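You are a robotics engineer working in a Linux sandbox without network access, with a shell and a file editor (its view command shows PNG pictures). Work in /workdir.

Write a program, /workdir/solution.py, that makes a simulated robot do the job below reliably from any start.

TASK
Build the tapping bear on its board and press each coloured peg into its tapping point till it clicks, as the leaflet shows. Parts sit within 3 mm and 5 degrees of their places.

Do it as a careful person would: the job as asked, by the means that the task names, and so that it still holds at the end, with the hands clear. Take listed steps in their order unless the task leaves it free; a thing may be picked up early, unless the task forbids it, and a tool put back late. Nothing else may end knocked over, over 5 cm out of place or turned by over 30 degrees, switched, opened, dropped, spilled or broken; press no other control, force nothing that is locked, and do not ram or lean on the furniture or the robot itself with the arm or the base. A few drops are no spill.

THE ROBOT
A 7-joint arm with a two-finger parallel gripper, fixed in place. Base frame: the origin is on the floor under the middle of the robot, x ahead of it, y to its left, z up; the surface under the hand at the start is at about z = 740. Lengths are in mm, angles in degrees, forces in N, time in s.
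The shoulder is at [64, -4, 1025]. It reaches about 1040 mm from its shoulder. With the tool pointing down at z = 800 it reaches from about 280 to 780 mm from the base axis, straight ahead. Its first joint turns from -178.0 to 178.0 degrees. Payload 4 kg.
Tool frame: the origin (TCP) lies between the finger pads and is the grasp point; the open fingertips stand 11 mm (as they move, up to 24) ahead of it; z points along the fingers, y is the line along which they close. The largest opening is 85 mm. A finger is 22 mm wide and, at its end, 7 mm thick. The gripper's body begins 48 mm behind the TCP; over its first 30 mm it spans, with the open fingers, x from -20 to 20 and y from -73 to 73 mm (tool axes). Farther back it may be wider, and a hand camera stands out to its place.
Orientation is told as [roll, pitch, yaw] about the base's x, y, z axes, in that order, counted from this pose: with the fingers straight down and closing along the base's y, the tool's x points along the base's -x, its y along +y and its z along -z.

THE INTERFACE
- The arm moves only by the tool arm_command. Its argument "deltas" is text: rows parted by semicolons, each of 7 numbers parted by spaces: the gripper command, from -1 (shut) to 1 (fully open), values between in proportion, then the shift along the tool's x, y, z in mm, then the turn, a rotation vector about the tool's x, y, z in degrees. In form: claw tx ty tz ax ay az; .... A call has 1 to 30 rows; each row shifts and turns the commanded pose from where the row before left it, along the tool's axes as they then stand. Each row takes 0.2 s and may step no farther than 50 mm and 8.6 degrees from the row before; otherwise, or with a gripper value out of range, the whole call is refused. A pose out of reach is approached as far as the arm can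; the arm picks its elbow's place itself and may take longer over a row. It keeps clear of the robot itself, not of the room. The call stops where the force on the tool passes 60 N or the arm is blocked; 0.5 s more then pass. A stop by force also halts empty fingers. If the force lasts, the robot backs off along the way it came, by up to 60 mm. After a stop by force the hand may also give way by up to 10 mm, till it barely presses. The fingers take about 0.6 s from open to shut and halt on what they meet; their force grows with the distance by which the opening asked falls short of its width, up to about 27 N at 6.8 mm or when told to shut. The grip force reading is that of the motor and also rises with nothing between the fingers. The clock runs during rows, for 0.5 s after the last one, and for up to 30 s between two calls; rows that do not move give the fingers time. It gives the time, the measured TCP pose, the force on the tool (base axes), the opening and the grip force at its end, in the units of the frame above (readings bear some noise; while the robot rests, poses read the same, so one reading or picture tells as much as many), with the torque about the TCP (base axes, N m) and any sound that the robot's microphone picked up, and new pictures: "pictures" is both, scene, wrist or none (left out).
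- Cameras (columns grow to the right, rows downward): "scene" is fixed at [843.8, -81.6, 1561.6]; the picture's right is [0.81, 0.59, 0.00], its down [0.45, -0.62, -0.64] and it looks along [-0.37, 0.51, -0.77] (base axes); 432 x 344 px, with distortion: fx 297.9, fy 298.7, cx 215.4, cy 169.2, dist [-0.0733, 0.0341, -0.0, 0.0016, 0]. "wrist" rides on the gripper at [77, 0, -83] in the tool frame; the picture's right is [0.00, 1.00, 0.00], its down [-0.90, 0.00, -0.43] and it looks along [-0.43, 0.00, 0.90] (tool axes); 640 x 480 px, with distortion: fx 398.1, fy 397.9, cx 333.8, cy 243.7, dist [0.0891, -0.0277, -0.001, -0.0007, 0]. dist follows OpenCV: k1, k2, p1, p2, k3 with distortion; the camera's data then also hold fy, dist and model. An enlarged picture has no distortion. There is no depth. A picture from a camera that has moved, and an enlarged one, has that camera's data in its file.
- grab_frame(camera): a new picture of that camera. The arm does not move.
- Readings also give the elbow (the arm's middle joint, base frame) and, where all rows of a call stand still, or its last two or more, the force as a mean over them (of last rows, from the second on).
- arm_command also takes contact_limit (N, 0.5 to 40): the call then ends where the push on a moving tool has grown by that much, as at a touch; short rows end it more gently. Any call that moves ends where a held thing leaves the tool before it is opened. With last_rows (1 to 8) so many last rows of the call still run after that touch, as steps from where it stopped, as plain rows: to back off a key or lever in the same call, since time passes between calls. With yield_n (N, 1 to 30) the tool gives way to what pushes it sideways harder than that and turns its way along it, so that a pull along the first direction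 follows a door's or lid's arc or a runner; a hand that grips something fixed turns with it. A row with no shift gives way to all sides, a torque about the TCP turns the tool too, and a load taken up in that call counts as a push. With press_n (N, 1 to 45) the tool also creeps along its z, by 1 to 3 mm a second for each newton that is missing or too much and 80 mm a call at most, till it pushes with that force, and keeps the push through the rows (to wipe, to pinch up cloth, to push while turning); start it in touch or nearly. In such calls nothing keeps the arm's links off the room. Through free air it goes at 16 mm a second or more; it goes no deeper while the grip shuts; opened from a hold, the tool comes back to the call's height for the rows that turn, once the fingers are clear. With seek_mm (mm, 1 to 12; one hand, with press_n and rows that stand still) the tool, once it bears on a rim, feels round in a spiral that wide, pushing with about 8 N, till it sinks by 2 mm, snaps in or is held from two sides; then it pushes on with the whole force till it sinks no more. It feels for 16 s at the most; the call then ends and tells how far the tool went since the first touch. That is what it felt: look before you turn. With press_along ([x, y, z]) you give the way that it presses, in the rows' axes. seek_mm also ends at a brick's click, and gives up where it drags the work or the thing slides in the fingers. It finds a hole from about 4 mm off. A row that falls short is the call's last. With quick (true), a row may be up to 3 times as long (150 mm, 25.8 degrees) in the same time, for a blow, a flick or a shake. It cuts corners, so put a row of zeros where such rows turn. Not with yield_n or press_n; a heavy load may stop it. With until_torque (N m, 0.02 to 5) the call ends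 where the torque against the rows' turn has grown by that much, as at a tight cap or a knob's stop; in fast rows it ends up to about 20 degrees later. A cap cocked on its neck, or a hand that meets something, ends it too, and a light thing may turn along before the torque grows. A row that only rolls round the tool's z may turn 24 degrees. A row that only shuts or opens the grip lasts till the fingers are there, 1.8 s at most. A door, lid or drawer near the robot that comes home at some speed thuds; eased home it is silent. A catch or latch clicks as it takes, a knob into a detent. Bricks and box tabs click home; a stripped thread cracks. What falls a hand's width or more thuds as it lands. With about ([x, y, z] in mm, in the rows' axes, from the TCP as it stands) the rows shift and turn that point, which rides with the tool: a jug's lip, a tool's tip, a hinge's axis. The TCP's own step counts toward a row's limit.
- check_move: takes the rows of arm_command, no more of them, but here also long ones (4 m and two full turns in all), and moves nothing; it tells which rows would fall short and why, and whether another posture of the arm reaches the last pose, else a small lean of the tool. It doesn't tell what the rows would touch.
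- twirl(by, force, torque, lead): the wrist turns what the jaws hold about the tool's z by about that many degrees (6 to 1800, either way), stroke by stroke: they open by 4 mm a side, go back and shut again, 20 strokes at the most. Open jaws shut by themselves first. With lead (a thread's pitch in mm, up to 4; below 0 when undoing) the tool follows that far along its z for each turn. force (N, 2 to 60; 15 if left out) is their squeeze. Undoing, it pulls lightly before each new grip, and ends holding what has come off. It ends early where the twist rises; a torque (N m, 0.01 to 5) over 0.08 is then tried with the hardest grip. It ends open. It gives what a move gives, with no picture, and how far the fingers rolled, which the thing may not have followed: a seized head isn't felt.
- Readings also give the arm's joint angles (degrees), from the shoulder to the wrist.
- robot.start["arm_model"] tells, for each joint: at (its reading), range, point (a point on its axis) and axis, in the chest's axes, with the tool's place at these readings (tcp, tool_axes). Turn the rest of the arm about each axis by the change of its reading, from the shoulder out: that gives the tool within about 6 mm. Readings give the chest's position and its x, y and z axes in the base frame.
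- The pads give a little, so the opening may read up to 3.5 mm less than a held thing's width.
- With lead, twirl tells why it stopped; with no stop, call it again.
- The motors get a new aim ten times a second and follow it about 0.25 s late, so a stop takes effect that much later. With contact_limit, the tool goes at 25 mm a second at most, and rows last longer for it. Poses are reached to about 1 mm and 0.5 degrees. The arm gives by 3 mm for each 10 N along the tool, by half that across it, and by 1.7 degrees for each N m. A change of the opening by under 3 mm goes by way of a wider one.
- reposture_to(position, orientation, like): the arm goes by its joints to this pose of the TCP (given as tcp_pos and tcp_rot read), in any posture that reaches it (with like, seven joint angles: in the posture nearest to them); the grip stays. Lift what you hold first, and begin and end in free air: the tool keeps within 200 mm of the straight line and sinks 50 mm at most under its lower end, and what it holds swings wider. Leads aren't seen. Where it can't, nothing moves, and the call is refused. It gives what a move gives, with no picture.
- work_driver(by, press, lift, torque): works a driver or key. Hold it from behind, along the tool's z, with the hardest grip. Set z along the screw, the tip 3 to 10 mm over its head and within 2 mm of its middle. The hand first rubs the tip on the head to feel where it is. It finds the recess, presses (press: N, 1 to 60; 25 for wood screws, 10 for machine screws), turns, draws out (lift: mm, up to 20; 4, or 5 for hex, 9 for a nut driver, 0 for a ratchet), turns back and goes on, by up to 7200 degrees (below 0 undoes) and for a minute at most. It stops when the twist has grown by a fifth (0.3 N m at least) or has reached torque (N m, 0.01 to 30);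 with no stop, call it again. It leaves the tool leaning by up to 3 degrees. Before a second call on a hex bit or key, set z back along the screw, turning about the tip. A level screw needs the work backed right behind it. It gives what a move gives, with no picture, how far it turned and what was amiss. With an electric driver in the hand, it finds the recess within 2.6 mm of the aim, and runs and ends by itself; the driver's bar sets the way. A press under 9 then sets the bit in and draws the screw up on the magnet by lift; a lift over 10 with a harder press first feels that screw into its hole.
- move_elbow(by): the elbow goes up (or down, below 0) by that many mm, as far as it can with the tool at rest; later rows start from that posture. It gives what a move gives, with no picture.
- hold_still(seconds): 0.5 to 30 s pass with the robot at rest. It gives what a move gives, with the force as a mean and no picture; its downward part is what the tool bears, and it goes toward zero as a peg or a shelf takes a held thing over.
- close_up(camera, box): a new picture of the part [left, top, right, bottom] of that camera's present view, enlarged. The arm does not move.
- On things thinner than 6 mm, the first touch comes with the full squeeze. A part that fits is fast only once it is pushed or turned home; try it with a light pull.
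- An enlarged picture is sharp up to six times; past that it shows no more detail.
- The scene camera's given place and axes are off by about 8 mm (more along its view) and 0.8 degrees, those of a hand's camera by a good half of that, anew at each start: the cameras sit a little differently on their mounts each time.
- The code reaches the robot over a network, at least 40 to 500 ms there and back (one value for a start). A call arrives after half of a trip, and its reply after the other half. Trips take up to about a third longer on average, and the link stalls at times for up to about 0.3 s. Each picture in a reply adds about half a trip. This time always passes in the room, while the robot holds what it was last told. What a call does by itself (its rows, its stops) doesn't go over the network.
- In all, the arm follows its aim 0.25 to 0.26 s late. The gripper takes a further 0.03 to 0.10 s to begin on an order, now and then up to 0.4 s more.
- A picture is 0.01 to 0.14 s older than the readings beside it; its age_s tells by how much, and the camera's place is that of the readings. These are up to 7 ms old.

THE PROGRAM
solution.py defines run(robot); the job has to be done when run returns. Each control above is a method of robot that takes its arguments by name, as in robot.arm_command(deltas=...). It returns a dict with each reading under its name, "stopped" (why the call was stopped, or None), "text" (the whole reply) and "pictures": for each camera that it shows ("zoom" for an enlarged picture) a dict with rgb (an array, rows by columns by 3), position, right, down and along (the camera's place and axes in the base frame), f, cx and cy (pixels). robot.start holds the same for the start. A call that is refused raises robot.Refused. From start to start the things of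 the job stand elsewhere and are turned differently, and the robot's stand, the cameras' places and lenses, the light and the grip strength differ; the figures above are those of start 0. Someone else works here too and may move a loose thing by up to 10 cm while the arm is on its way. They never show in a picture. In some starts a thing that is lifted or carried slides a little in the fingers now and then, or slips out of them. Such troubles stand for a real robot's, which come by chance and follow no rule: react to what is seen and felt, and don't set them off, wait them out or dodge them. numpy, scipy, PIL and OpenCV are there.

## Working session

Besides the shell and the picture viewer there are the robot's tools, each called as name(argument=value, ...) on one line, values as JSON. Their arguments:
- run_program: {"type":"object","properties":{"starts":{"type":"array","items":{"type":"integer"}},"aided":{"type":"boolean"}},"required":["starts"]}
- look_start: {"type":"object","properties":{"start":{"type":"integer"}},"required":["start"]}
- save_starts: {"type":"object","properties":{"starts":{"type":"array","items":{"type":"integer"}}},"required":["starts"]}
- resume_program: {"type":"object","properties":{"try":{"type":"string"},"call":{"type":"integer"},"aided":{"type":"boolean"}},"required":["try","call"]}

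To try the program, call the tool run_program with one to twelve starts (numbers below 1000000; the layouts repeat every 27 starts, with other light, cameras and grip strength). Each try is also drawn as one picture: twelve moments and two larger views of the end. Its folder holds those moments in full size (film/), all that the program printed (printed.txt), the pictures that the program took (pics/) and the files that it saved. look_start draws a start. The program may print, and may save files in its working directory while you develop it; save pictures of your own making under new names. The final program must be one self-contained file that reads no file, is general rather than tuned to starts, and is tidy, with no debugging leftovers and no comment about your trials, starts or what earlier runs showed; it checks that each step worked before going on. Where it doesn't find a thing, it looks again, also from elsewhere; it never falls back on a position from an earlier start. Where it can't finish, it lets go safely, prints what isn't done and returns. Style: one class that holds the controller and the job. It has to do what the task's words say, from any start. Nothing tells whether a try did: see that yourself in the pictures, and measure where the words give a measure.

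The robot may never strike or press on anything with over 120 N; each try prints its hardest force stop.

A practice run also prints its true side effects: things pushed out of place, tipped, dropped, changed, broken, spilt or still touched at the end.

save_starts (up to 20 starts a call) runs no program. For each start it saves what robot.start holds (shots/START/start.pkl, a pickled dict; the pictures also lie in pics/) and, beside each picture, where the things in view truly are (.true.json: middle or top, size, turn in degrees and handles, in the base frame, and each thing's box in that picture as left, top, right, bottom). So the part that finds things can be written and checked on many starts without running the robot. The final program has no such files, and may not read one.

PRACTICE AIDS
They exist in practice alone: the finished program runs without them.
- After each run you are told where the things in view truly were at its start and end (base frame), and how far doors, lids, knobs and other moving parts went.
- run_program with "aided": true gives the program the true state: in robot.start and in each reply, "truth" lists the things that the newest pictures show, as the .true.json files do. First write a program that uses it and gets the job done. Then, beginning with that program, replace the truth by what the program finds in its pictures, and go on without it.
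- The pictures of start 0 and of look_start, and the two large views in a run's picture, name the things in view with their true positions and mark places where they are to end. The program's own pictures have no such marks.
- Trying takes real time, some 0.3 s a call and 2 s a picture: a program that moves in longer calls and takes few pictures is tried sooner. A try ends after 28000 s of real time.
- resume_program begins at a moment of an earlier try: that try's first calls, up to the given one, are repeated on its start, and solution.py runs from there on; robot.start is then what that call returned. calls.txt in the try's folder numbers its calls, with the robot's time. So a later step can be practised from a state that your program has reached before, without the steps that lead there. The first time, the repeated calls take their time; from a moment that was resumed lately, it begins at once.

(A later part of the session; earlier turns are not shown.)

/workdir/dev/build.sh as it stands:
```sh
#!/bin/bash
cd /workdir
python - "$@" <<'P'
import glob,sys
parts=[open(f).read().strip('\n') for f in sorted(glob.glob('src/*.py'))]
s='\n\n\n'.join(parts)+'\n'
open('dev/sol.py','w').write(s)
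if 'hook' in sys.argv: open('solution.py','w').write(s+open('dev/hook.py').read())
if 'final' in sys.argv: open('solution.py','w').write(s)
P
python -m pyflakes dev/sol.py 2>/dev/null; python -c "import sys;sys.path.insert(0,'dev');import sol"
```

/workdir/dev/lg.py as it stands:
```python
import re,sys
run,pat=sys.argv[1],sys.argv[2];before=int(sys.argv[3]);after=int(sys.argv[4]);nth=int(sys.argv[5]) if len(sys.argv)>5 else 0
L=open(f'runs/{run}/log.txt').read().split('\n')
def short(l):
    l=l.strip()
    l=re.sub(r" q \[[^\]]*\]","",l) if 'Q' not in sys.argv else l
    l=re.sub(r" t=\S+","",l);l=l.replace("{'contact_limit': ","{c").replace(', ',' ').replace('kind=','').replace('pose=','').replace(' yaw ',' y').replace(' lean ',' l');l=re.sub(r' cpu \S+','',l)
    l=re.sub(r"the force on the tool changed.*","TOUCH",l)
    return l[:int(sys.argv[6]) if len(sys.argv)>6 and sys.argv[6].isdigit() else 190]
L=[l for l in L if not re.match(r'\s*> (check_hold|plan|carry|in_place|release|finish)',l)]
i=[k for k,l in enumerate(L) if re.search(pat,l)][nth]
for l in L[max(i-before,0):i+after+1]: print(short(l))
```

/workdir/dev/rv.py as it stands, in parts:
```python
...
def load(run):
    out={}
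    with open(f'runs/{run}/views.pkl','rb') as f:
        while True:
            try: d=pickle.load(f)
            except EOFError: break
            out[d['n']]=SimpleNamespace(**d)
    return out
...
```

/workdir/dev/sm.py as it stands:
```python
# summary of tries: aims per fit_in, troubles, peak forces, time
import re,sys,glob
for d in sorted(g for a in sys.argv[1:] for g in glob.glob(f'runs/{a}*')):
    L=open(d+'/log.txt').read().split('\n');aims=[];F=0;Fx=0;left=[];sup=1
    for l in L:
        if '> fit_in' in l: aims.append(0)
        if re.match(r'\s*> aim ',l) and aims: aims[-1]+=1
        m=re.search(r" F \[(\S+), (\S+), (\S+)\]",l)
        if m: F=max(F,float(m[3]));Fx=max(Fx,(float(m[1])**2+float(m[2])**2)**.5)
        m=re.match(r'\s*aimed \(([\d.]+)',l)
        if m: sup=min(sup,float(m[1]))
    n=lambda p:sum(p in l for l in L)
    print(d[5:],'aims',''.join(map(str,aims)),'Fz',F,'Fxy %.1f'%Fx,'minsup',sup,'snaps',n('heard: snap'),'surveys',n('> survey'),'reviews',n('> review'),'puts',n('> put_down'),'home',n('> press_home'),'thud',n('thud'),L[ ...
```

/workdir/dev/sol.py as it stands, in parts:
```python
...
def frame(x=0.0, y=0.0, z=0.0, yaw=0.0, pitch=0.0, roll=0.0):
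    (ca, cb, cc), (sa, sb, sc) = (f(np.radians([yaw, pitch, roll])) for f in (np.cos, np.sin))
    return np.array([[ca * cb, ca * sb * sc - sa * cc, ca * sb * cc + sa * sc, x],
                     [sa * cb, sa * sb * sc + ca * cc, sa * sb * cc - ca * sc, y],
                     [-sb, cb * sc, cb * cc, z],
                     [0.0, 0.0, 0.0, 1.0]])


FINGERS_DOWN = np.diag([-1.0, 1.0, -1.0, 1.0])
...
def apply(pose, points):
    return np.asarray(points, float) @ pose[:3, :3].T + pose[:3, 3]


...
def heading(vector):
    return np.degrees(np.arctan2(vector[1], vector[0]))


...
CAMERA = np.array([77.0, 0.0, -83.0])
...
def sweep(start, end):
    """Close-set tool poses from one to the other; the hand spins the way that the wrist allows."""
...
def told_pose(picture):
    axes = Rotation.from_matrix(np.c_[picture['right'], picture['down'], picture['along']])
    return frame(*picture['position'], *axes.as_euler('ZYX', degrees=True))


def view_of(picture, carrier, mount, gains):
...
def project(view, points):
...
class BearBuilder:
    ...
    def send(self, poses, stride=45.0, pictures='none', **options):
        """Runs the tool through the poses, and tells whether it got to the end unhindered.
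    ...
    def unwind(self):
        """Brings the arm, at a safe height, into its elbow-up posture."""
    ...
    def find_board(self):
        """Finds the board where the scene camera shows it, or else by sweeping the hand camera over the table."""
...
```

run_program(starts=[27,30,33,34,35,36,37,38])

```text
start 27: the program ran to its end; ended at 630 s after 297 calls; force stops 0; side effects: none; picture: runs/016_start27/film.png
truly, at the start (base frame, mm): bear board middle [476.0, 464.0, 754.0], turned -41.0 degrees; bear body middle [788.0, 384.0, 754.0], turned -30.0 degrees; bear head middle [343.0, 730.0, 754.0], turned 158.0 degrees; bear arm middle [608.0, 299.0, 748.0], turned -26.0 degrees; bear arm middle [291.0, 578.0, 748.0], turned 138.0 degrees; bear leg middle [228.0, 519.0, 748.0], turned -128.0 degrees; bear leg middle [157.0, 625.0, 748.0], turned 91.0 degrees; red peg middle [650.0, 147.0, 755.0], turned -94.0 degrees; orange peg middle [641.0, 104.0, 755.0], turned -52.0 degrees; yellow peg middle [696.0, 257.0, 755.0], turned 5.0 degrees; green peg middle [491.0, 200.0, 755.0], turned 43.0 degrees; blue peg middle [665.0, 227.0, 755.0], turned -42.0 degrees; purple peg middle [514.0, 174.0, 755.0], turned 163.0 degrees; pink peg middle [635.0, 63.0, 755.0], turned -44.0 degrees; white peg middle [705.0, 148.0, 755.0], turned 161.0 degrees; peg block middle [569.0, 209.0, 748.0], turned -45.0 degrees
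truly, at the end (base frame, mm): bear board middle [476.0, 464.0, 754.0], turned -41.0 degrees; bear body middle [438.0, 421.0, 768.0], turned -41.0 degrees; bear head middle [524.0, 519.0, 768.0], turned -41.0 degrees; bear arm middle [525.0, 381.0, 762.0], turned -66.0 degrees; bear arm middle [387.0, 501.0, 762.0], turned 164.0 degrees; bear leg middle [460.0, 325.0, 762.0], turned -76.0 degrees; bear leg middle [340.0, 429.0, 762.0], turned 174.0 degrees; red peg middle [552.0, 551.0, 775.0], turned -30.0 degrees; orange peg middle [547.0, 519.0, 775.0], turned -33.0 degrees; yellow peg middle [563.0, 482.0, 775.0], turned 54.0 degrees; green peg middle [479.0, 531.0, 775.0], turned -163.0 degrees; blue peg middle [506.0, 499.0, 787.0], turned -9.0 degrees; purple peg middle [487.0, 476.0, 775.0], turned -163.0 degrees; pink peg middle [452.0, 467.0, 775.0], turned 5.0 degrees; white peg middle [473.0, 397.0, 775.0], turned 119.0 degrees; peg block middle [569.0, 209.0, 748.0], turned -45.0 degrees
The bear is built and all its pegs are home.

start 30: the program ran to its end; ended at 620 s after 288 calls; force stops 0; side effects: none; picture: runs/016_start30/film.png
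truly, at the start (base frame, mm): bear board middle [452.0, 458.0, 754.0], turned -41.0 degrees; bear body middle [679.0, 346.0, 754.0], turned -141.0 degrees; bear head middle [341.0, 708.0, 754.0], turned -46.0 degrees; bear arm middle [608.0, 236.0, 748.0], turned -74.0 degrees; bear arm middle [283.0, 585.0, 748.0], turned 96.0 degrees; bear leg middle [213.0, 508.0, 748.0], turned -124.0 degrees; bear leg middle [120.0, 571.0, 748.0], turned 86.0 degrees; red peg middle [412.0, 218.0, 755.0], turned 164.0 degrees; orange peg middle [497.0, 109.0, 755.0], turned 99.0 degrees; yellow peg middle [582.0, 37.0, 755.0], turned -97.0 degrees; green peg middle [757.0, 181.0, 755.0], turned 126.0 degrees; blue peg middle [650.0, 136.0, 755.0], turned 146.0 degrees; purple peg middle [570.0, 329.0, 755.0], turned -146.0 degrees; pink peg middle [621.0, 49.0, 755.0], turned 119.0 degrees; white peg middle [536.0, 77.0, 755.0], turned 130.0 degrees; peg block middle [534.0, 173.0, 748.0], turned -45.0 degrees
truly, at the end (base frame, mm): bear board middle [452.0, 458.0, 754.0], turned -41.0 degrees; bear body middle [415.0, 415.0, 768.0], turned -41.0 degrees; bear head middle [500.0, 514.0, 768.0], turned -41.0 degrees; bear arm middle [501.0, 375.0, 762.0], turned -66.0 degrees; bear arm middle [363.0, 496.0, 762.0], turned 164.0 degrees; bear leg middle [435.0, 319.0, 762.0], turned -76.0 degrees; bear leg middle [316.0, 424.0, 762.0], turned 173.0 degrees; red peg middle [528.0, 546.0, 776.0], turned 93.0 degrees; orange peg middle [522.0, 514.0, 775.0], turned 73.0 degrees; yellow peg middle [539.0, 476.0, 775.0], turned -108.0 degrees; green peg middle [455.0, 527.0, 775.0], turned 85.0 degrees; blue peg middle [482.0, 493.0, 787.0], turned -179.0 degrees; purple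 peg middle [463.0, 471.0, 775.0], turned -127.0 degrees; pink peg middle [428.0, 461.0, 775.0], turned 168.0 degrees; white peg middle [449.0, 391.0, 776.0], turned 44.0 degrees; leaflet middle [689.0, 692.0, 873.0], turned -47.0 degrees
The bear is built and all its pegs are home.

start 33: the program ran to its end; ended at 655 s after 284 calls; force stops 0; side effects: none; picture: runs/016_start33/film.png
truly, at the start (base frame, mm): bear board middle [516.0, 361.0, 754.0], turned -45.0 degrees; bear body middle [771.0, 244.0, 754.0], turned 114.0 degrees; bear head middle [442.0, 728.0, 754.0], turned -41.0 degrees; bear arm middle [663.0, 147.0, 748.0], turned -42.0 degrees; bear arm middle [343.0, 588.0, 748.0], turned 61.0 degrees; bear leg middle [254.0, 442.0, 748.0], turned -154.0 degrees; bear leg middle [218.0, 571.0, 748.0], turned -48.0 degrees; red peg middle [711.0, 447.0, 755.0], turned 51.0 degrees; orange peg middle [673.0, 17.0, 755.0], turned 11.0 degrees; yellow peg middle [595.0, 41.0, 755.0], turned -146.0 degrees; green peg middle [629.0, 242.0, 755.0], turned 3.0 degrees; blue peg middle [560.0, 72.0, 755.0], turned 51.0 degrees; purple peg middle [429.0, 172.0, 755.0], turned -66.0 degrees; pink peg middle [613.0, 202.0, 755.0], turned -36.0 degrees; white peg middle [540.0, 151.0, 755.0], turned 60.0 degrees; peg block middle [605.0, 103.0, 748.0], turned -45.0 degrees
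truly, at the end (base frame, mm): bear board middle [516.0, 361.0, 754.0], turned -45.0 degrees; bear body middle [476.0, 320.0, 768.0], turned -45.0 degrees; bear head middle [568.0, 413.0, 768.0], turned -45.0 degrees; bear arm middle [560.0, 274.0, 762.0], turned -70.0 degrees; bear arm middle [430.0, 405.0, 762.0], turned 160.0 degrees; bear leg middle [491.0, 223.0, 762.0], turned -80.0 degrees; bear leg middle [378.0, 335.0, 762.0], turned 170.0 degrees; red peg middle [599.0, 443.0, 775.0], turned 36.0 degrees; orange peg middle [590.0, 411.0, 776.0], turned 41.0 degrees; yellow peg middle [605.0, 373.0, 775.0], turned -85.0 degrees; green peg middle [524.0, 428.0, 776.0], turned 78.0 degrees; blue peg middle [549.0, 394.0, 788.0], turned 66.0 degrees; purple peg middle [528.0, 373.0, 775.0], turned -52.0 degrees; pink peg middle [493.0, 365.0, 775.0], turned -5.0 degrees; white peg middle [509.0, 294.0, 776.0], turned 29.0 degrees; leaflet middle [768.0, 577.0, 873.0], turned -48.0 degrees
leg: it slipped out of the fingers
The bear is built and all its pegs are home.

start 34: the program ran to its end; ended at 742 s after 297 calls; force stops 0; side effects: none; picture: runs/016_start34/film.png
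truly, at the start (base frame, mm): bear board middle [445.0, 431.0, 754.0], turned -45.0 degrees; bear body middle [737.0, 358.0, 754.0], turned -45.0 degrees; bear head middle [330.0, 683.0, 754.0], turned -50.0 degrees; bear arm middle [672.0, 188.0, 748.0], turned -137.0 degrees; bear arm middle [217.0, 625.0, 748.0], turned 133.0 degrees; bear leg middle [180.0, 508.0, 748.0], turned 43.0 degrees; bear leg middle [122.0, 608.0, 748.0], turned -32.0 degrees; red peg middle [607.0, 293.0, 755.0], turned 155.0 degrees; orange peg middle [702.0, 261.0, 755.0], turned 67.0 degrees; yellow peg middle [599.0, 61.0, 755.0], turned 146.0 degrees; green peg middle [504.0, 260.0, 755.0], turned 48.0 degrees; blue peg middle [557.0, 53.0, 755.0], turned -175.0 degrees; purple peg middle [709.0, 144.0, 755.0], turned 64.0 degrees; pink peg middle [590.0, 241.0, 755.0], turned -158.0 degrees; white peg middle [637.0, 248.0, 755.0], turned -89.0 degrees
truly, at the end (base frame, mm): bear board middle [445.0, 431.0, 754.0], turned -45.0 degrees; bear body middle [406.0, 391.0, 768.0], turned -45.0 degrees; bear head middle [498.0, 484.0, 768.0], turned -45.0 degrees; bear arm middle [489.0, 346.0, 762.0], turned -70.0 degrees; bear arm middle [359.0, 475.0, 762.0], turned 160.0 degrees; bear leg middle [420.0, 294.0, 762.0], turned -80.0 degrees; bear leg middle [308.0, 406.0, 762.0], turned 169.0 degrees; red peg middle [528.0, 514.0, 775.0], turned 171.0 degrees; orange peg middle [521.0, 482.0, 775.0], turned 96.0 degrees; yellow peg middle [535.0, 444.0, 775.0], turned -153.0 degrees; green peg middle [454.0, 498.0, 776.0], turned 124.0 degrees; blue peg middle [479.0, 464.0, 787.0], turned -129.0 degrees; purple peg middle [458.0, 443.0, 775.0], turned 169.0 degrees; pink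 peg middle [422.0, 436.0, 775.0], turned -142.0 degrees; white peg middle [439.0, 365.0, 775.0], turned -149.0 degrees; peg block middle [534.0, 173.0, 748.0], turned -45.0 degrees
leg: it slipped out of the fingers
The bear is built and all its pegs are home.

start 35: the program ran to its end; ended at 952 s after 378 calls; force stops 0; side effects: none; picture: runs/016_start35/film.png
truly, at the start (base frame, mm): bear board middle [410.0, 467.0, 754.0], turned -45.0 degrees; bear body middle [595.0, 327.0, 754.0], turned 43.0 degrees; bear head middle [309.0, 735.0, 754.0], turned -46.0 degrees; bear arm middle [698.0, 229.0, 748.0], turned -33.0 degrees; bear arm middle [181.0, 668.0, 748.0], turned -65.0 degrees; bear leg middle [228.0, 573.0, 748.0], turned -141.0 degrees; bear leg middle [117.0, 587.0, 748.0], turned 137.0 degrees; red peg middle [576.0, 231.0, 755.0], turned 153.0 degrees; orange peg middle [340.0, 274.0, 755.0], turned 159.0 degrees; yellow peg middle [749.0, 498.0, 755.0], turned -108.0 degrees; green peg middle [623.0, 86.0, 755.0], turned 55.0 degrees; blue peg middle [625.0, 143.0, 755.0], turned 162.0 degrees; purple peg middle [164.0, 535.0, 755.0], turned 38.0 degrees; pink peg middle [582.0, 134.0, 755.0], turned 124.0 degrees; white peg middle [614.0, 211.0, 755.0], turned -12.0 degrees; peg block middle [499.0, 209.0, 748.0], turned -45.0 degrees
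truly, at the end (base frame, mm): bear board middle [410.0, 467.0, 754.0], turned -45.0 degrees; bear body middle [370.0, 426.0, 768.0], turned -45.0 degrees; bear head middle [463.0, 519.0, 768.0], turned -45.0 degrees; bear arm middle [454.0, 381.0, 762.0], turned -70.0 degrees; bear arm middle [323.0, 510.0, 762.0], turned 160.0 degrees; bear leg middle [384.0, 329.0, 762.0], turned -81.0 degrees; bear leg middle [272.0, 442.0, 762.0], turned 170.0 degrees; red peg middle [492.0, 549.0, 776.0], turned -177.0 degrees; orange peg middle [485.0, 517.0, 775.0], turned 160.0 degrees; yellow peg middle [499.0, 479.0, 775.0], turned -78.0 degrees; green peg middle [418.0, 534.0, 776.0], turned 145.0 degrees; blue peg middle [443.0, 499.0, 787.0], turned -168.0 degrees; purple peg middle [422.0, 478.0, 775.0], turned 127.0 degrees; pink peg middle [387.0, 472.0, 775.0], turned -159.0 degrees; white peg middle [403.0, 400.0, 776.0], turned -42.0 degrees; leaflet middle [641.0, 737.0, 873.0], turned -53.0 degrees
purple: it slipped out of the fingers
pink: it slipped out of the fingers
The bear is built and all its pegs are home.

start 36: the program ran to its end; ended at 651 s after 290 calls; force stops 0; side effects: none; picture: runs/016_start36/film.png
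truly, at the start (base frame, mm): bear board middle [481.0, 467.0, 754.0], turned -45.0 degrees; bear body middle [724.0, 351.0, 754.0], turned -47.0 degrees; bear head middle [375.0, 727.0, 754.0], turned -56.0 degrees; bear arm middle [606.0, 302.0, 748.0], turned -17.0 degrees; bear arm middle [258.0, 655.0, 748.0], turned -56.0 degrees; bear leg middle [243.0, 539.0, 748.0], turned -114.0 degrees; bear leg middle [157.0, 616.0, 748.0], turned -123.0 degrees; red peg middle [653.0, 220.0, 755.0], turned -35.0 degrees; orange peg middle [719.0, 109.0, 755.0], turned 169.0 degrees; yellow peg middle [653.0, 156.0, 755.0], turned 143.0 degrees; green peg middle [807.0, 505.0, 755.0], turned -147.0 degrees; blue peg middle [750.0, 226.0, 755.0], turned 106.0 degrees; purple peg middle [717.0, 203.0, 755.0], turned 84.0 degrees; pink peg middle [331.0, 342.0, 755.0], turned 148.0 degrees; white peg middle [610.0, 103.0, 755.0], turned -128.0 degrees; peg block middle [569.0, 209.0, 748.0], turned -45.0 degrees
truly, at the end (base frame, mm): bear board middle [481.0, 467.0, 754.0], turned -45.0 degrees; bear body middle [441.0, 426.0, 768.0], turned -45.0 degrees; bear head middle [533.0, 519.0, 768.0], turned -45.0 degrees; bear arm middle [525.0, 380.0, 762.0], turned -70.0 degrees; bear arm middle [394.0, 511.0, 762.0], turned 160.0 degrees; bear leg middle [456.0, 328.0, 762.0], turned -79.0 degrees; bear leg middle [343.0, 442.0, 762.0], turned 170.0 degrees; red peg middle [564.0, 549.0, 776.0], turned -4.0 degrees; orange peg middle [556.0, 517.0, 775.0], turned -160.0 degrees; yellow peg middle [570.0, 479.0, 775.0], turned -172.0 degrees; green peg middle [489.0, 534.0, 776.0], turned -101.0 degrees; blue peg middle [514.0, 499.0, 787.0], turned 136.0 degrees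; purple peg middle [493.0, 478.0, 775.0], turned 114.0 degrees; pink peg middle [458.0, 472.0, 776.0], turned 148.0 degrees; white peg middle [474.0, 401.0, 775.0], turned -173.0 degrees; leaflet middle [684.0, 732.0, 873.0], turned -37.0 degrees
body: the body is no longer where it was
The bear is built and all its pegs are home.

start 37: the program ran to its end; ended at 649 s after 283 calls; force stops 0; side effects: none; picture: runs/016_start37/film.png
truly, at the start (base frame, mm): bear board middle [481.0, 396.0, 754.0], turned -45.0 degrees; bear body middle [763.0, 288.0, 754.0], turned -156.0 degrees; bear head middle [364.0, 635.0, 754.0], turned -51.0 degrees; bear arm middle [691.0, 55.0, 748.0], turned -102.0 degrees; bear arm middle [216.0, 584.0, 748.0], turned -148.0 degrees; bear leg middle [265.0, 482.0, 748.0], turned -136.0 degrees; bear leg middle [133.0, 497.0, 748.0], turned -21.0 degrees; red peg middle [614.0, 277.0, 755.0], turned 135.0 degrees; orange peg middle [581.0, 33.0, 755.0], turned -172.0 degrees; yellow peg middle [526.0, 87.0, 755.0], turned -92.0 degrees; green peg middle [481.0, 146.0, 755.0], turned -85.0 degrees; blue peg middle [597.0, 238.0, 755.0], turned -35.0 degrees; purple peg middle [667.0, 236.0, 755.0], turned 22.0 degrees; pink peg middle [761.0, 105.0, 755.0], turned 145.0 degrees; white peg middle [698.0, 195.0, 755.0], turned -119.0 degrees; peg block middle [569.0, 138.0, 748.0], turned -45.0 degrees
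truly, at the end (base frame, mm): bear board middle [481.0, 396.0, 754.0], turned -45.0 degrees; bear body middle [441.0, 355.0, 768.0], turned -45.0 degrees; bear head middle [534.0, 448.0, 768.0], turned -45.0 degrees; bear arm middle [525.0, 310.0, 762.0], turned -70.0 degrees; bear arm middle [395.0, 440.0, 762.0], turned 160.0 degrees; bear leg middle [456.0, 258.0, 762.0], turned -80.0 degrees; bear leg middle [343.0, 371.0, 762.0], turned 169.0 degrees; red peg middle [564.0, 478.0, 775.0], turned 150.0 degrees; orange peg middle [556.0, 447.0, 775.0], turned -142.0 degrees; yellow peg middle [570.0, 408.0, 775.0], turned -47.0 degrees; green peg middle [490.0, 463.0, 775.0], turned 80.0 degrees; blue peg middle [514.0, 428.0, 788.0], turned -19.0 degrees; purple peg middle [494.0, 408.0, 775.0], turned 97.0 degrees; pink peg middle [458.0, 400.0, 775.0], turned 175.0 degrees; white peg middle [474.0, 329.0, 775.0], turned -149.0 degrees; peg block middle [569.0, 138.0, 748.0], turned -45.0 degrees
The bear is built and all its pegs are home.

start 38: the program ran to its end; ended at 706 s after 301 calls; force stops 0; side effects: none; picture: runs/016_start38/film.png
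truly, at the start (base frame, mm): bear board middle [579.0, 400.0, 754.0], turned -46.0 degrees; bear body middle [810.0, 288.0, 754.0], turned -46.0 degrees; bear head middle [458.0, 667.0, 754.0], turned 124.0 degrees; bear arm middle [805.0, 125.0, 748.0], turned 25.0 degrees; bear arm middle [354.0, 569.0, 748.0], turned 139.0 degrees; bear leg middle [331.0, 452.0, 748.0], turned -106.0 degrees; bear leg middle [246.0, 533.0, 748.0], turned -20.0 degrees; red peg middle [728.0, 54.0, 755.0], turned 48.0 degrees; orange peg middle [724.0, 165.0, 755.0], turned -121.0 degrees; yellow peg middle [454.0, 249.0, 755.0], turned -173.0 degrees; green peg middle [556.0, 130.0, 755.0], turned -3.0 degrees; blue peg middle [750.0, 222.0, 755.0], turned -122.0 degrees; purple peg middle [330.0, 353.0, 755.0], turned 94.0 degrees; pink peg middle [702.0, 198.0, 755.0], turned 86.0 degrees; white peg middle [588.0, 92.0, 755.0], turned -155.0 degrees
truly, at the end (base frame, mm): bear board middle [579.0, 400.0, 754.0], turned -46.0 degrees; bear body middle [538.0, 361.0, 768.0], turned -46.0 degrees; bear head middle [633.0, 451.0, 768.0], turned -46.0 degrees; bear arm middle [621.0, 313.0, 762.0], turned -71.0 degrees; bear arm middle [494.0, 446.0, 762.0], turned 159.0 degrees; bear leg middle [551.0, 263.0, 762.0], turned -81.0 degrees; bear leg middle [441.0, 378.0, 762.0], turned 169.0 degrees; red peg middle [664.0, 481.0, 775.0], turned 92.0 degrees; orange peg middle [655.0, 449.0, 775.0], turned -62.0 degrees; yellow peg middle [669.0, 411.0, 775.0], turned -84.0 degrees; green peg middle [589.0, 467.0, 775.0], turned 86.0 degrees; blue peg middle [614.0, 432.0, 787.0], turned -107.0 degrees; purple peg middle [592.0, 412.0, 775.0], turned 78.0 degrees; pink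 peg middle [556.0, 405.0, 775.0], turned 100.0 degrees; white peg middle [571.0, 333.0, 775.0], turned 173.0 degrees; leaflet middle [861.0, 585.0, 873.0], turned -52.0 degrees
The bear is built and all its pegs are home.
```

```bash
cd /workdir && python dev/sm.py 016; for k in 0 2; do python dev/lg.py 016_start35 'slipped' 5 0 $k 150 | grep  '^#' | tail -2; done; grep -E "< locate \{kind=(purple|pink)|> survey|> put_down" runs/016_start35/log.txt | cut -c1-130
```

```text
016_start27 aims 11111111111111 Fz 9.96 Fxy 3.1 minsup 0.68 snaps 8 surveys 1 reviews 1 puts 1 home 0 thud 0  121.392830305
016_start30 aims 11111111111111 Fz 8.13 Fxy 3.1 minsup 0.69 snaps 8 surveys 1 reviews 1 puts 0 home 0 thud 0  113.950100612
016_start33 aims 111111111111111 Fz 8.53 Fxy 3.6 minsup 0.64 snaps 8 surveys 1 reviews 1 puts 0 home 0 thud 0  105.469785899
016_start34 aims 111111111111111 Fz 8.67 Fxy 3.2 minsup 0.7 snaps 8 surveys 1 reviews 1 puts 0 home 0 thud 0  140.339012317
016_start35 aims 1111111111111111 Fz 12.19 Fxy 4.3 minsup 0.6 snaps 8 surveys 1 reviews 1 puts 4 home 0 thud 0  258.411153664
016_start36 aims 11111111111111 Fz 10.65 Fxy 3.3 minsup 0.68 snaps 8 surveys 1 reviews 1 puts 0 home 0 thud 0  122.579919631
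016_start37 aims 11111111111111 Fz 8.02 Fxy 3.4 minsup 0.65 snaps 8 surveys 1 reviews 1 puts 0 home 0 thud 0 u 95.968335203
016_start38 aims 11111111111111 Fz 7.9 Fxy 2.8 minsup 0.59 snaps 8 surveys 1 reviews 1 puts 1 home 0 thud 0  120.979453529
# 218 arm 20  [310.4 503.5 825.0] [0.0 -8.1 -121.9] F [1.6 -0.7 -0.3] w 0.2 ['stopped in row 12: the held thing left the tool; the commanded pose is n
# 218 arm 20  [310.4 503.5 825.0] [0.0 -8.1 -121.9] F [1.6 -0.7 -0.3] w 0.2 ['stopped in row 12: the held thing left the tool; the commanded pose is n
  > survey
  < locate {kind=purple pose=[164.2 534.8 760.0 yaw 0.0 lean 0.0] share=1.00 support=0.87 merit=0.82} cpu 3.9
  < locate {kind=purple pose=[204.4 509.7 747.4 yaw -152.7 lean 90.0] share=1.00 support=0.88 merit=0.82} cpu 29.5
  > put_down [197.8 551.6 747.4 yaw -164.9 lean 90.0]
  < locate {kind=purple pose=[197.9 553.9 747.4 yaw -165.5 lean 90.0] share=1.00 support=0.87 merit=0.81} cpu 7.1
  > put_down [197.8 551.6 760.0 yaw -14.9 lean 0.0]
  < locate {kind=purple pose=[195.5 552.1 760.0 yaw 0.0 lean 0.0] share=1.00 support=0.94 merit=0.86} cpu 20.4
  < locate {kind=pink pose=[582.0 134.2 760.0 yaw 0.0 lean 0.0] share=1.00 support=0.99 merit=0.93} cpu 8.0
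  < locate {kind=pink pose=[582.6 173.7 747.4 yaw 79.1 lean 90.0] share=1.00 support=0.83 merit=0.80} cpu 34.0
  > put_down [643.8 149.1 747.4 yaw 135.1 lean 90.0]
  < locate {kind=pink pose=[643.5 148.7 747.4 yaw 134.8 lean 90.0] share=1.00 support=0.98 merit=0.77} cpu 4.1
  > put_down [622.6 127.9 760.0 yaw 105.1 lean 0.0]
  < locate {kind=pink pose=[623.2 127.0 760.0 yaw 0.0 lean 0.0] share=1.00 support=1.00 merit=0.93} cpu 11.2
```

View /workdir/runs/016_start35/film.png

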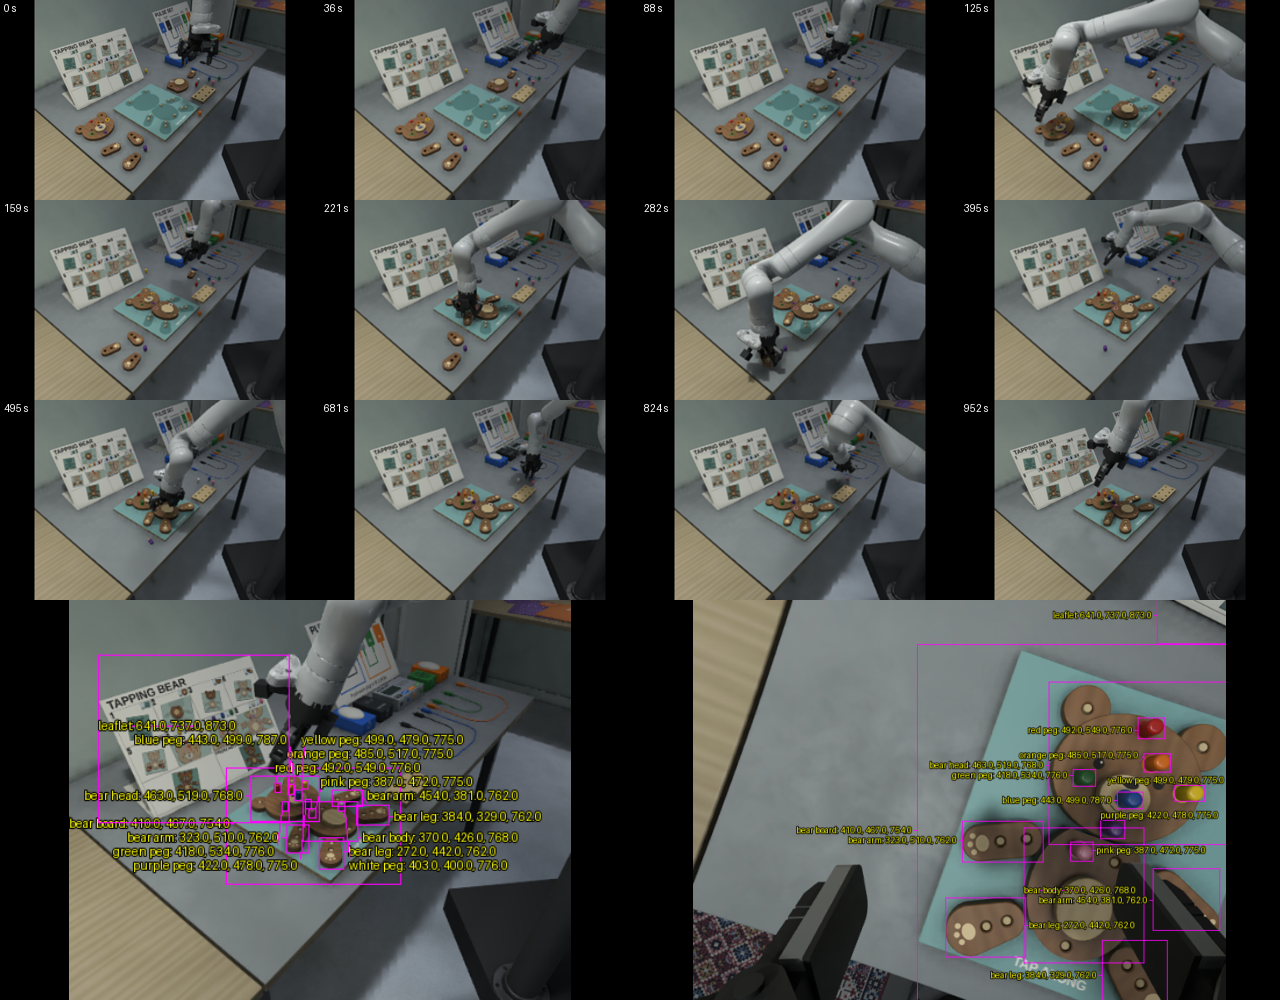

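```bash
cd /workdir && cat > solution.py <<'E'
import cv2, numpy as np
def run(robot):
    T=robot.start['truth']; T=T['things'] if isinstance(T,dict) else T
    r=robot.grab_frame(camera='scene'); T=r['truth']; T=T['things'] if isinstance(T,dict) else T
    t=[t for t in T if t['name']=='leaflet']
    if not t: print('no leaflet'); return
    box=t[0]['box']; box=box['scene'] if isinstance(box,dict) else box
    z=robot.close_up(camera='scene',box=[int(v) for v in box])['pictures']['zoom']
    cv2.imwrite('leaf.png',z['rgb'][:,:,::-1])
E
python - <<'E'
import json
for s in range(27):
    T=json.load(open(f'/workdir/shots/{s}/pics/000_scene.true.json'))['things']
    print(s,[ (t.get('box')) for t in T if t['name']=='leaflet'],end='; ')
E
```

```text
0 []; 1 []; 2 []; 3 []; 4 []; 5 []; 6 []; 7 []; 8 []; 9 []; 10 []; 11 []; 12 []; 13 []; 14 []; 15 []; 16 []; 17 []; 18 []; 19 []; 20 []; 21 []; 22 []; 23 []; 24 []; 25 []; 26 []; 
```

```bash
cd /workdir && cp dev/sol.py solution.py && cat >> solution.py <<'E'
def run(robot):
    b=BearBuilder(robot);b.unwind();b.find_board()
    eye=apply(b.board,[0,-40,260]);best=None
    tools=np.array([frame(*eye,heading(b.board[:,1])+180,tip)@FINGERS_DOWN@frame(*-CAMERA) for tip in (50,)])
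    tool=frame(*apply(b.board,[0,-60,250]),heading(b.board[:,1]))@frame(pitch=-45)@FINGERS_DOWN
    tool=frame(*apply(b.board,[0,20,230]),heading(b.board[:,1]),-45)@FINGERS_DOWN
    b.send(list(sweep(b.order,tool))[1:],pictures='wrist')
    cv2.imwrite('leaf.png',b.reply['pictures']['wrist']['rgb'][:,:,::-1]);print(b.reply['stopped'])
E
grep -l -i "leaf" dev/*.py | head; ls dev/*.png | head -30
```

```text
dev/sol.py
dev/t18.py
dev/m1.png
dev/m2.png
dev/m3.png
dev/m4.png
```

```bash
cd /workdir && cp dev/sol.py solution.py && cat >> solution.py <<'E'
def run(robot):
    T=robot.start['truth']; T=T['things'] if isinstance(T,dict) else T
    t=[t for t in T if t['name']=='bear board'][0];B=frame(*t['centre'][:2],740,t['yaw'])
    p=robot.start['pictures']['scene'];v=view_of(p,told_pose(p),np.eye(4),1.0)
    u=project(v,apply(B,[[-250,200,0],[250,200,0],[-250,340,270],[250,340,270]]))
    lo=np.maximum(u.min(0),0);hi=np.minimum(u.max(0),[431,343])
    z=robot.close_up(camera='scene',box=[int(a) for a in (*lo,*hi)])['pictures']['zoom']
    cv2.imwrite('leaf.png',z['rgb'][:,:,::-1])
E
```

```text
(no output)
```

run_program(starts=[8,13,49,77], aided=true)

```text
start 8: the program ran to its end; ended at 0 s after 1 calls; force stops 0; side effects: none; picture: runs/017_start8/film.png
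truly, at the start (base frame, mm): bear board middle [410.0, 467.0, 754.0], turned -45.0 degrees; bear body middle [595.0, 327.0, 754.0], turned 43.0 degrees; bear head middle [309.0, 735.0, 754.0], turned -46.0 degrees; bear arm middle [698.0, 229.0, 748.0], turned -33.0 degrees; bear arm middle [181.0, 668.0, 748.0], turned -65.0 degrees; bear leg middle [228.0, 573.0, 748.0], turned -141.0 degrees; bear leg middle [117.0, 587.0, 748.0], turned 137.0 degrees; red peg middle [576.0, 231.0, 755.0], turned 153.0 degrees; orange peg middle [340.0, 274.0, 755.0], turned 159.0 degrees; yellow peg middle [749.0, 498.0, 755.0], turned -108.0 degrees; green peg middle [623.0, 86.0, 755.0], turned 55.0 degrees; blue peg middle [625.0, 143.0, 755.0], turned 162.0 degrees; purple peg middle [164.0, 535.0, 755.0], turned 38.0 degrees; pink peg middle [582.0, 134.0, 755.0], turned 124.0 degrees; white peg middle [614.0, 211.0, 755.0], turned -12.0 degrees; peg block middle [499.0, 209.0, 748.0], turned -45.0 degrees
truly, at the end (base frame, mm): bear board middle [410.0, 467.0, 754.0], turned -45.0 degrees; bear body middle [595.0, 327.0, 754.0], turned 43.0 degrees; bear head middle [309.0, 735.0, 754.0], turned -46.0 degrees; bear arm middle [698.0, 229.0, 748.0], turned -33.0 degrees; bear arm middle [181.0, 668.0, 748.0], turned -65.0 degrees; bear leg middle [228.0, 573.0, 748.0], turned -141.0 degrees; bear leg middle [117.0, 587.0, 748.0], turned 137.0 degrees; red peg middle [576.0, 231.0, 755.0], turned 153.0 degrees; orange peg middle [340.0, 274.0, 755.0], turned 159.0 degrees; yellow peg middle [749.0, 498.0, 755.0], turned -108.0 degrees; green peg middle [623.0, 86.0, 755.0], turned 55.0 degrees; blue peg middle [625.0, 143.0, 755.0], turned 162.0 degrees; purple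 peg middle [164.0, 535.0, 755.0], turned 38.0 degrees; pink peg middle [582.0, 134.0, 755.0], turned 124.0 degrees; white peg middle [614.0, 211.0, 755.0], turned -12.0 degrees; peg block middle [499.0, 209.0, 748.0], turned -45.0 degrees

start 13: the program ran to its end; ended at 0 s after 1 calls; force stops 0; side effects: none; picture: runs/017_start13/film.png
truly, at the start (base frame, mm): bear board middle [447.0, 384.0, 754.0], turned -43.0 degrees; bear body middle [737.0, 268.0, 754.0], turned 6.0 degrees; bear head middle [312.0, 603.0, 754.0], turned -52.0 degrees; bear arm middle [631.0, 197.0, 748.0], turned -29.0 degrees; bear arm middle [200.0, 529.0, 748.0], turned 108.0 degrees; bear leg middle [151.0, 385.0, 748.0], turned 148.0 degrees; bear leg middle [105.0, 485.0, 748.0], turned -146.0 degrees; red peg middle [630.0, -40.0, 755.0], turned -11.0 degrees; orange peg middle [716.0, 119.0, 755.0], turned 58.0 degrees; yellow peg middle [340.0, 188.0, 755.0], turned -39.0 degrees; green peg middle [610.0, 126.0, 755.0], turned -135.0 degrees; blue peg middle [450.0, 82.0, 755.0], turned -126.0 degrees; purple peg middle [657.0, 111.0, 755.0], turned -170.0 degrees; pink peg middle [657.0, 5.0, 755.0], turned -170.0 degrees; white peg middle [593.0, 0.0, 755.0], turned 118.0 degrees; peg block middle [534.0, 103.0, 748.0], turned -45.0 degrees
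truly, at the end (base frame, mm): bear board middle [447.0, 384.0, 754.0], turned -43.0 degrees; bear body middle [737.0, 268.0, 754.0], turned 6.0 degrees; bear head middle [312.0, 603.0, 754.0], turned -52.0 degrees; bear arm middle [631.0, 197.0, 748.0], turned -29.0 degrees; bear arm middle [200.0, 529.0, 748.0], turned 108.0 degrees; bear leg middle [151.0, 385.0, 748.0], turned 148.0 degrees; bear leg middle [105.0, 485.0, 748.0], turned -146.0 degrees; red peg middle [630.0, -40.0, 755.0], turned -11.0 degrees; orange peg middle [716.0, 119.0, 755.0], turned 58.0 degrees; yellow peg middle [340.0, 188.0, 755.0], turned -39.0 degrees; green peg middle [610.0, 126.0, 755.0], turned -135.0 degrees; blue peg middle [450.0, 82.0, 755.0], turned -126.0 degrees; purple peg middle [657.0, 111.0, 755.0], turned -170.0 degrees; pink peg middle [657.0, 5.0, 755.0], turned -170.0 degrees; white peg middle [593.0, 0.0, 755.0], turned 118.0 degrees; peg block middle [534.0, 103.0, 748.0], turned -45.0 degrees

start 49: the program ran to its end; ended at 0 s after 1 calls; force stops 0; side effects: none; picture: runs/017_start49/film.png
truly, at the start (base frame, mm): bear board middle [445.0, 361.0, 754.0], turned -45.0 degrees; bear body middle [677.0, 269.0, 754.0], turned 34.0 degrees; bear head middle [329.0, 599.0, 754.0], turned -51.0 degrees; bear arm middle [738.0, 147.0, 748.0], turned -113.0 degrees; bear arm middle [212.0, 541.0, 748.0], turned 137.0 degrees; bear leg middle [182.0, 409.0, 748.0], turned 105.0 degrees; bear leg middle [116.0, 496.0, 748.0], turned 155.0 degrees; red peg middle [330.0, 207.0, 755.0], turned 175.0 degrees; orange peg middle [502.0, 36.0, 755.0], turned 65.0 degrees; yellow peg middle [591.0, 203.0, 755.0], turned 110.0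 degrees; green peg middle [424.0, 127.0, 755.0], turned -116.0 degrees; blue peg middle [637.0, 13.0, 755.0], turned -29.0 degrees; purple peg middle [672.0, 115.0, 755.0], turned -21.0 degrees; pink peg middle [469.0, 80.0, 755.0], turned -48.0 degrees; white peg middle [688.0, 38.0, 755.0], turned -11.0 degrees; peg block middle [534.0, 103.0, 748.0], turned -45.0 degrees
truly, at the end (base frame, mm): bear board middle [445.0, 361.0, 754.0], turned -45.0 degrees; bear body middle [677.0, 269.0, 754.0], turned 34.0 degrees; bear head middle [329.0, 599.0, 754.0], turned -51.0 degrees; bear arm middle [738.0, 147.0, 748.0], turned -113.0 degrees; bear arm middle [212.0, 541.0, 748.0], turned 137.0 degrees; bear leg middle [182.0, 409.0, 748.0], turned 105.0 degrees; bear leg middle [116.0, 496.0, 748.0], turned 155.0 degrees; red peg middle [330.0, 207.0, 755.0], turned 175.0 degrees; orange peg middle [502.0, 36.0, 755.0], turned 65.0 degrees; yellow peg middle [591.0, 203.0, 755.0], turned 110.0 degrees; green peg middle [424.0, 127.0, 755.0], turned -116.0 degrees; blue peg middle [637.0, 13.0, 755.0], turned -29.0 degrees; purple peg middle [672.0, 115.0, 755.0], turned -21.0 degrees; pink peg middle [469.0, 80.0, 755.0], turned -48.0 degrees; white peg middle [688.0, 38.0, 755.0], turned -11.0 degrees; peg block middle [534.0, 103.0, 748.0], turned -45.0 degrees

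start 77: the program ran to its end; ended at 0 s after 1 calls; force stops 0; side effects: none; picture: runs/017_start77/film.png
truly, at the start (base frame, mm): bear board middle [540.0, 373.0, 754.0], turned -42.0 degrees; bear body middle [828.0, 275.0, 754.0], turned -160.0 degrees; bear head middle [405.0, 612.0, 754.0], turned -53.0 degrees; bear arm middle [747.0, 40.0, 748.0], turned -172.0 degrees; bear arm middle [287.0, 533.0, 748.0], turned 145.0 degrees; bear leg middle [275.0, 422.0, 748.0], turned -163.0 degrees; bear leg middle [198.0, 490.0, 748.0], turned -110.0 degrees; red peg middle [608.0, 17.0, 755.0], turned 109.0 degrees; orange peg middle [663.0, -16.0, 755.0], turned 45.0 degrees; yellow peg middle [452.0, 183.0, 755.0], turned 132.0 degrees; green peg middle [511.0, 102.0, 755.0], turned 15.0 degrees; blue peg middle [732.0, 191.0, 755.0], turned 155.0 degrees; purple peg middle [803.0, 156.0, 755.0], turned 123.0 degrees; pink peg middle [489.0, 148.0, 755.0], turned 154.0 degrees; white peg middle [716.0, 137.0, 755.0], turned -14.0 degrees; peg block middle [605.0, 103.0, 748.0], turned -45.0 degrees
truly, at the end (base frame, mm): bear board middle [540.0, 373.0, 754.0], turned -42.0 degrees; bear body middle [828.0, 275.0, 754.0], turned -160.0 degrees; bear head middle [405.0, 612.0, 754.0], turned -53.0 degrees; bear arm middle [747.0, 40.0, 748.0], turned -172.0 degrees; bear arm middle [287.0, 533.0, 748.0], turned 145.0 degrees; bear leg middle [275.0, 422.0, 748.0], turned -163.0 degrees; bear leg middle [198.0, 490.0, 748.0], turned -110.0 degrees; red peg middle [608.0, 17.0, 755.0], turned 109.0 degrees; orange peg middle [663.0, -16.0, 755.0], turned 45.0 degrees; yellow peg middle [452.0, 183.0, 755.0], turned 132.0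 degrees; green peg middle [511.0, 102.0, 755.0], turned 15.0 degrees; blue peg middle [732.0, 191.0, 755.0], turned 155.0 degrees; purple peg middle [803.0, 156.0, 755.0], turned 123.0 degrees; pink peg middle [489.0, 148.0, 755.0], turned 154.0 degrees; white peg middle [716.0, 137.0, 755.0], turned -14.0 degrees; peg block middle [605.0, 103.0, 748.0], turned -45.0 degrees
```

```bash
cd /workdir && dev/build.sh hook; python - <<'E'
import cv2,numpy as np
ims=[cv2.imread(f'runs/017_start{s}/leaf.png') for s in (8,13,49,77)];print([i.shape for i in ims])
ims=[cv2.resize(i,(700,560),interpolation=cv2.INTER_CUBIC) for i in ims]
cv2.imwrite('dev/m1.png',np.vstack([np.hstack(ims[:2]),np.hstack(ims[2:])]))
E
```

```text
[(343, 432, 3), (343, 432, 3), (343, 432, 3), (343, 432, 3)]
```

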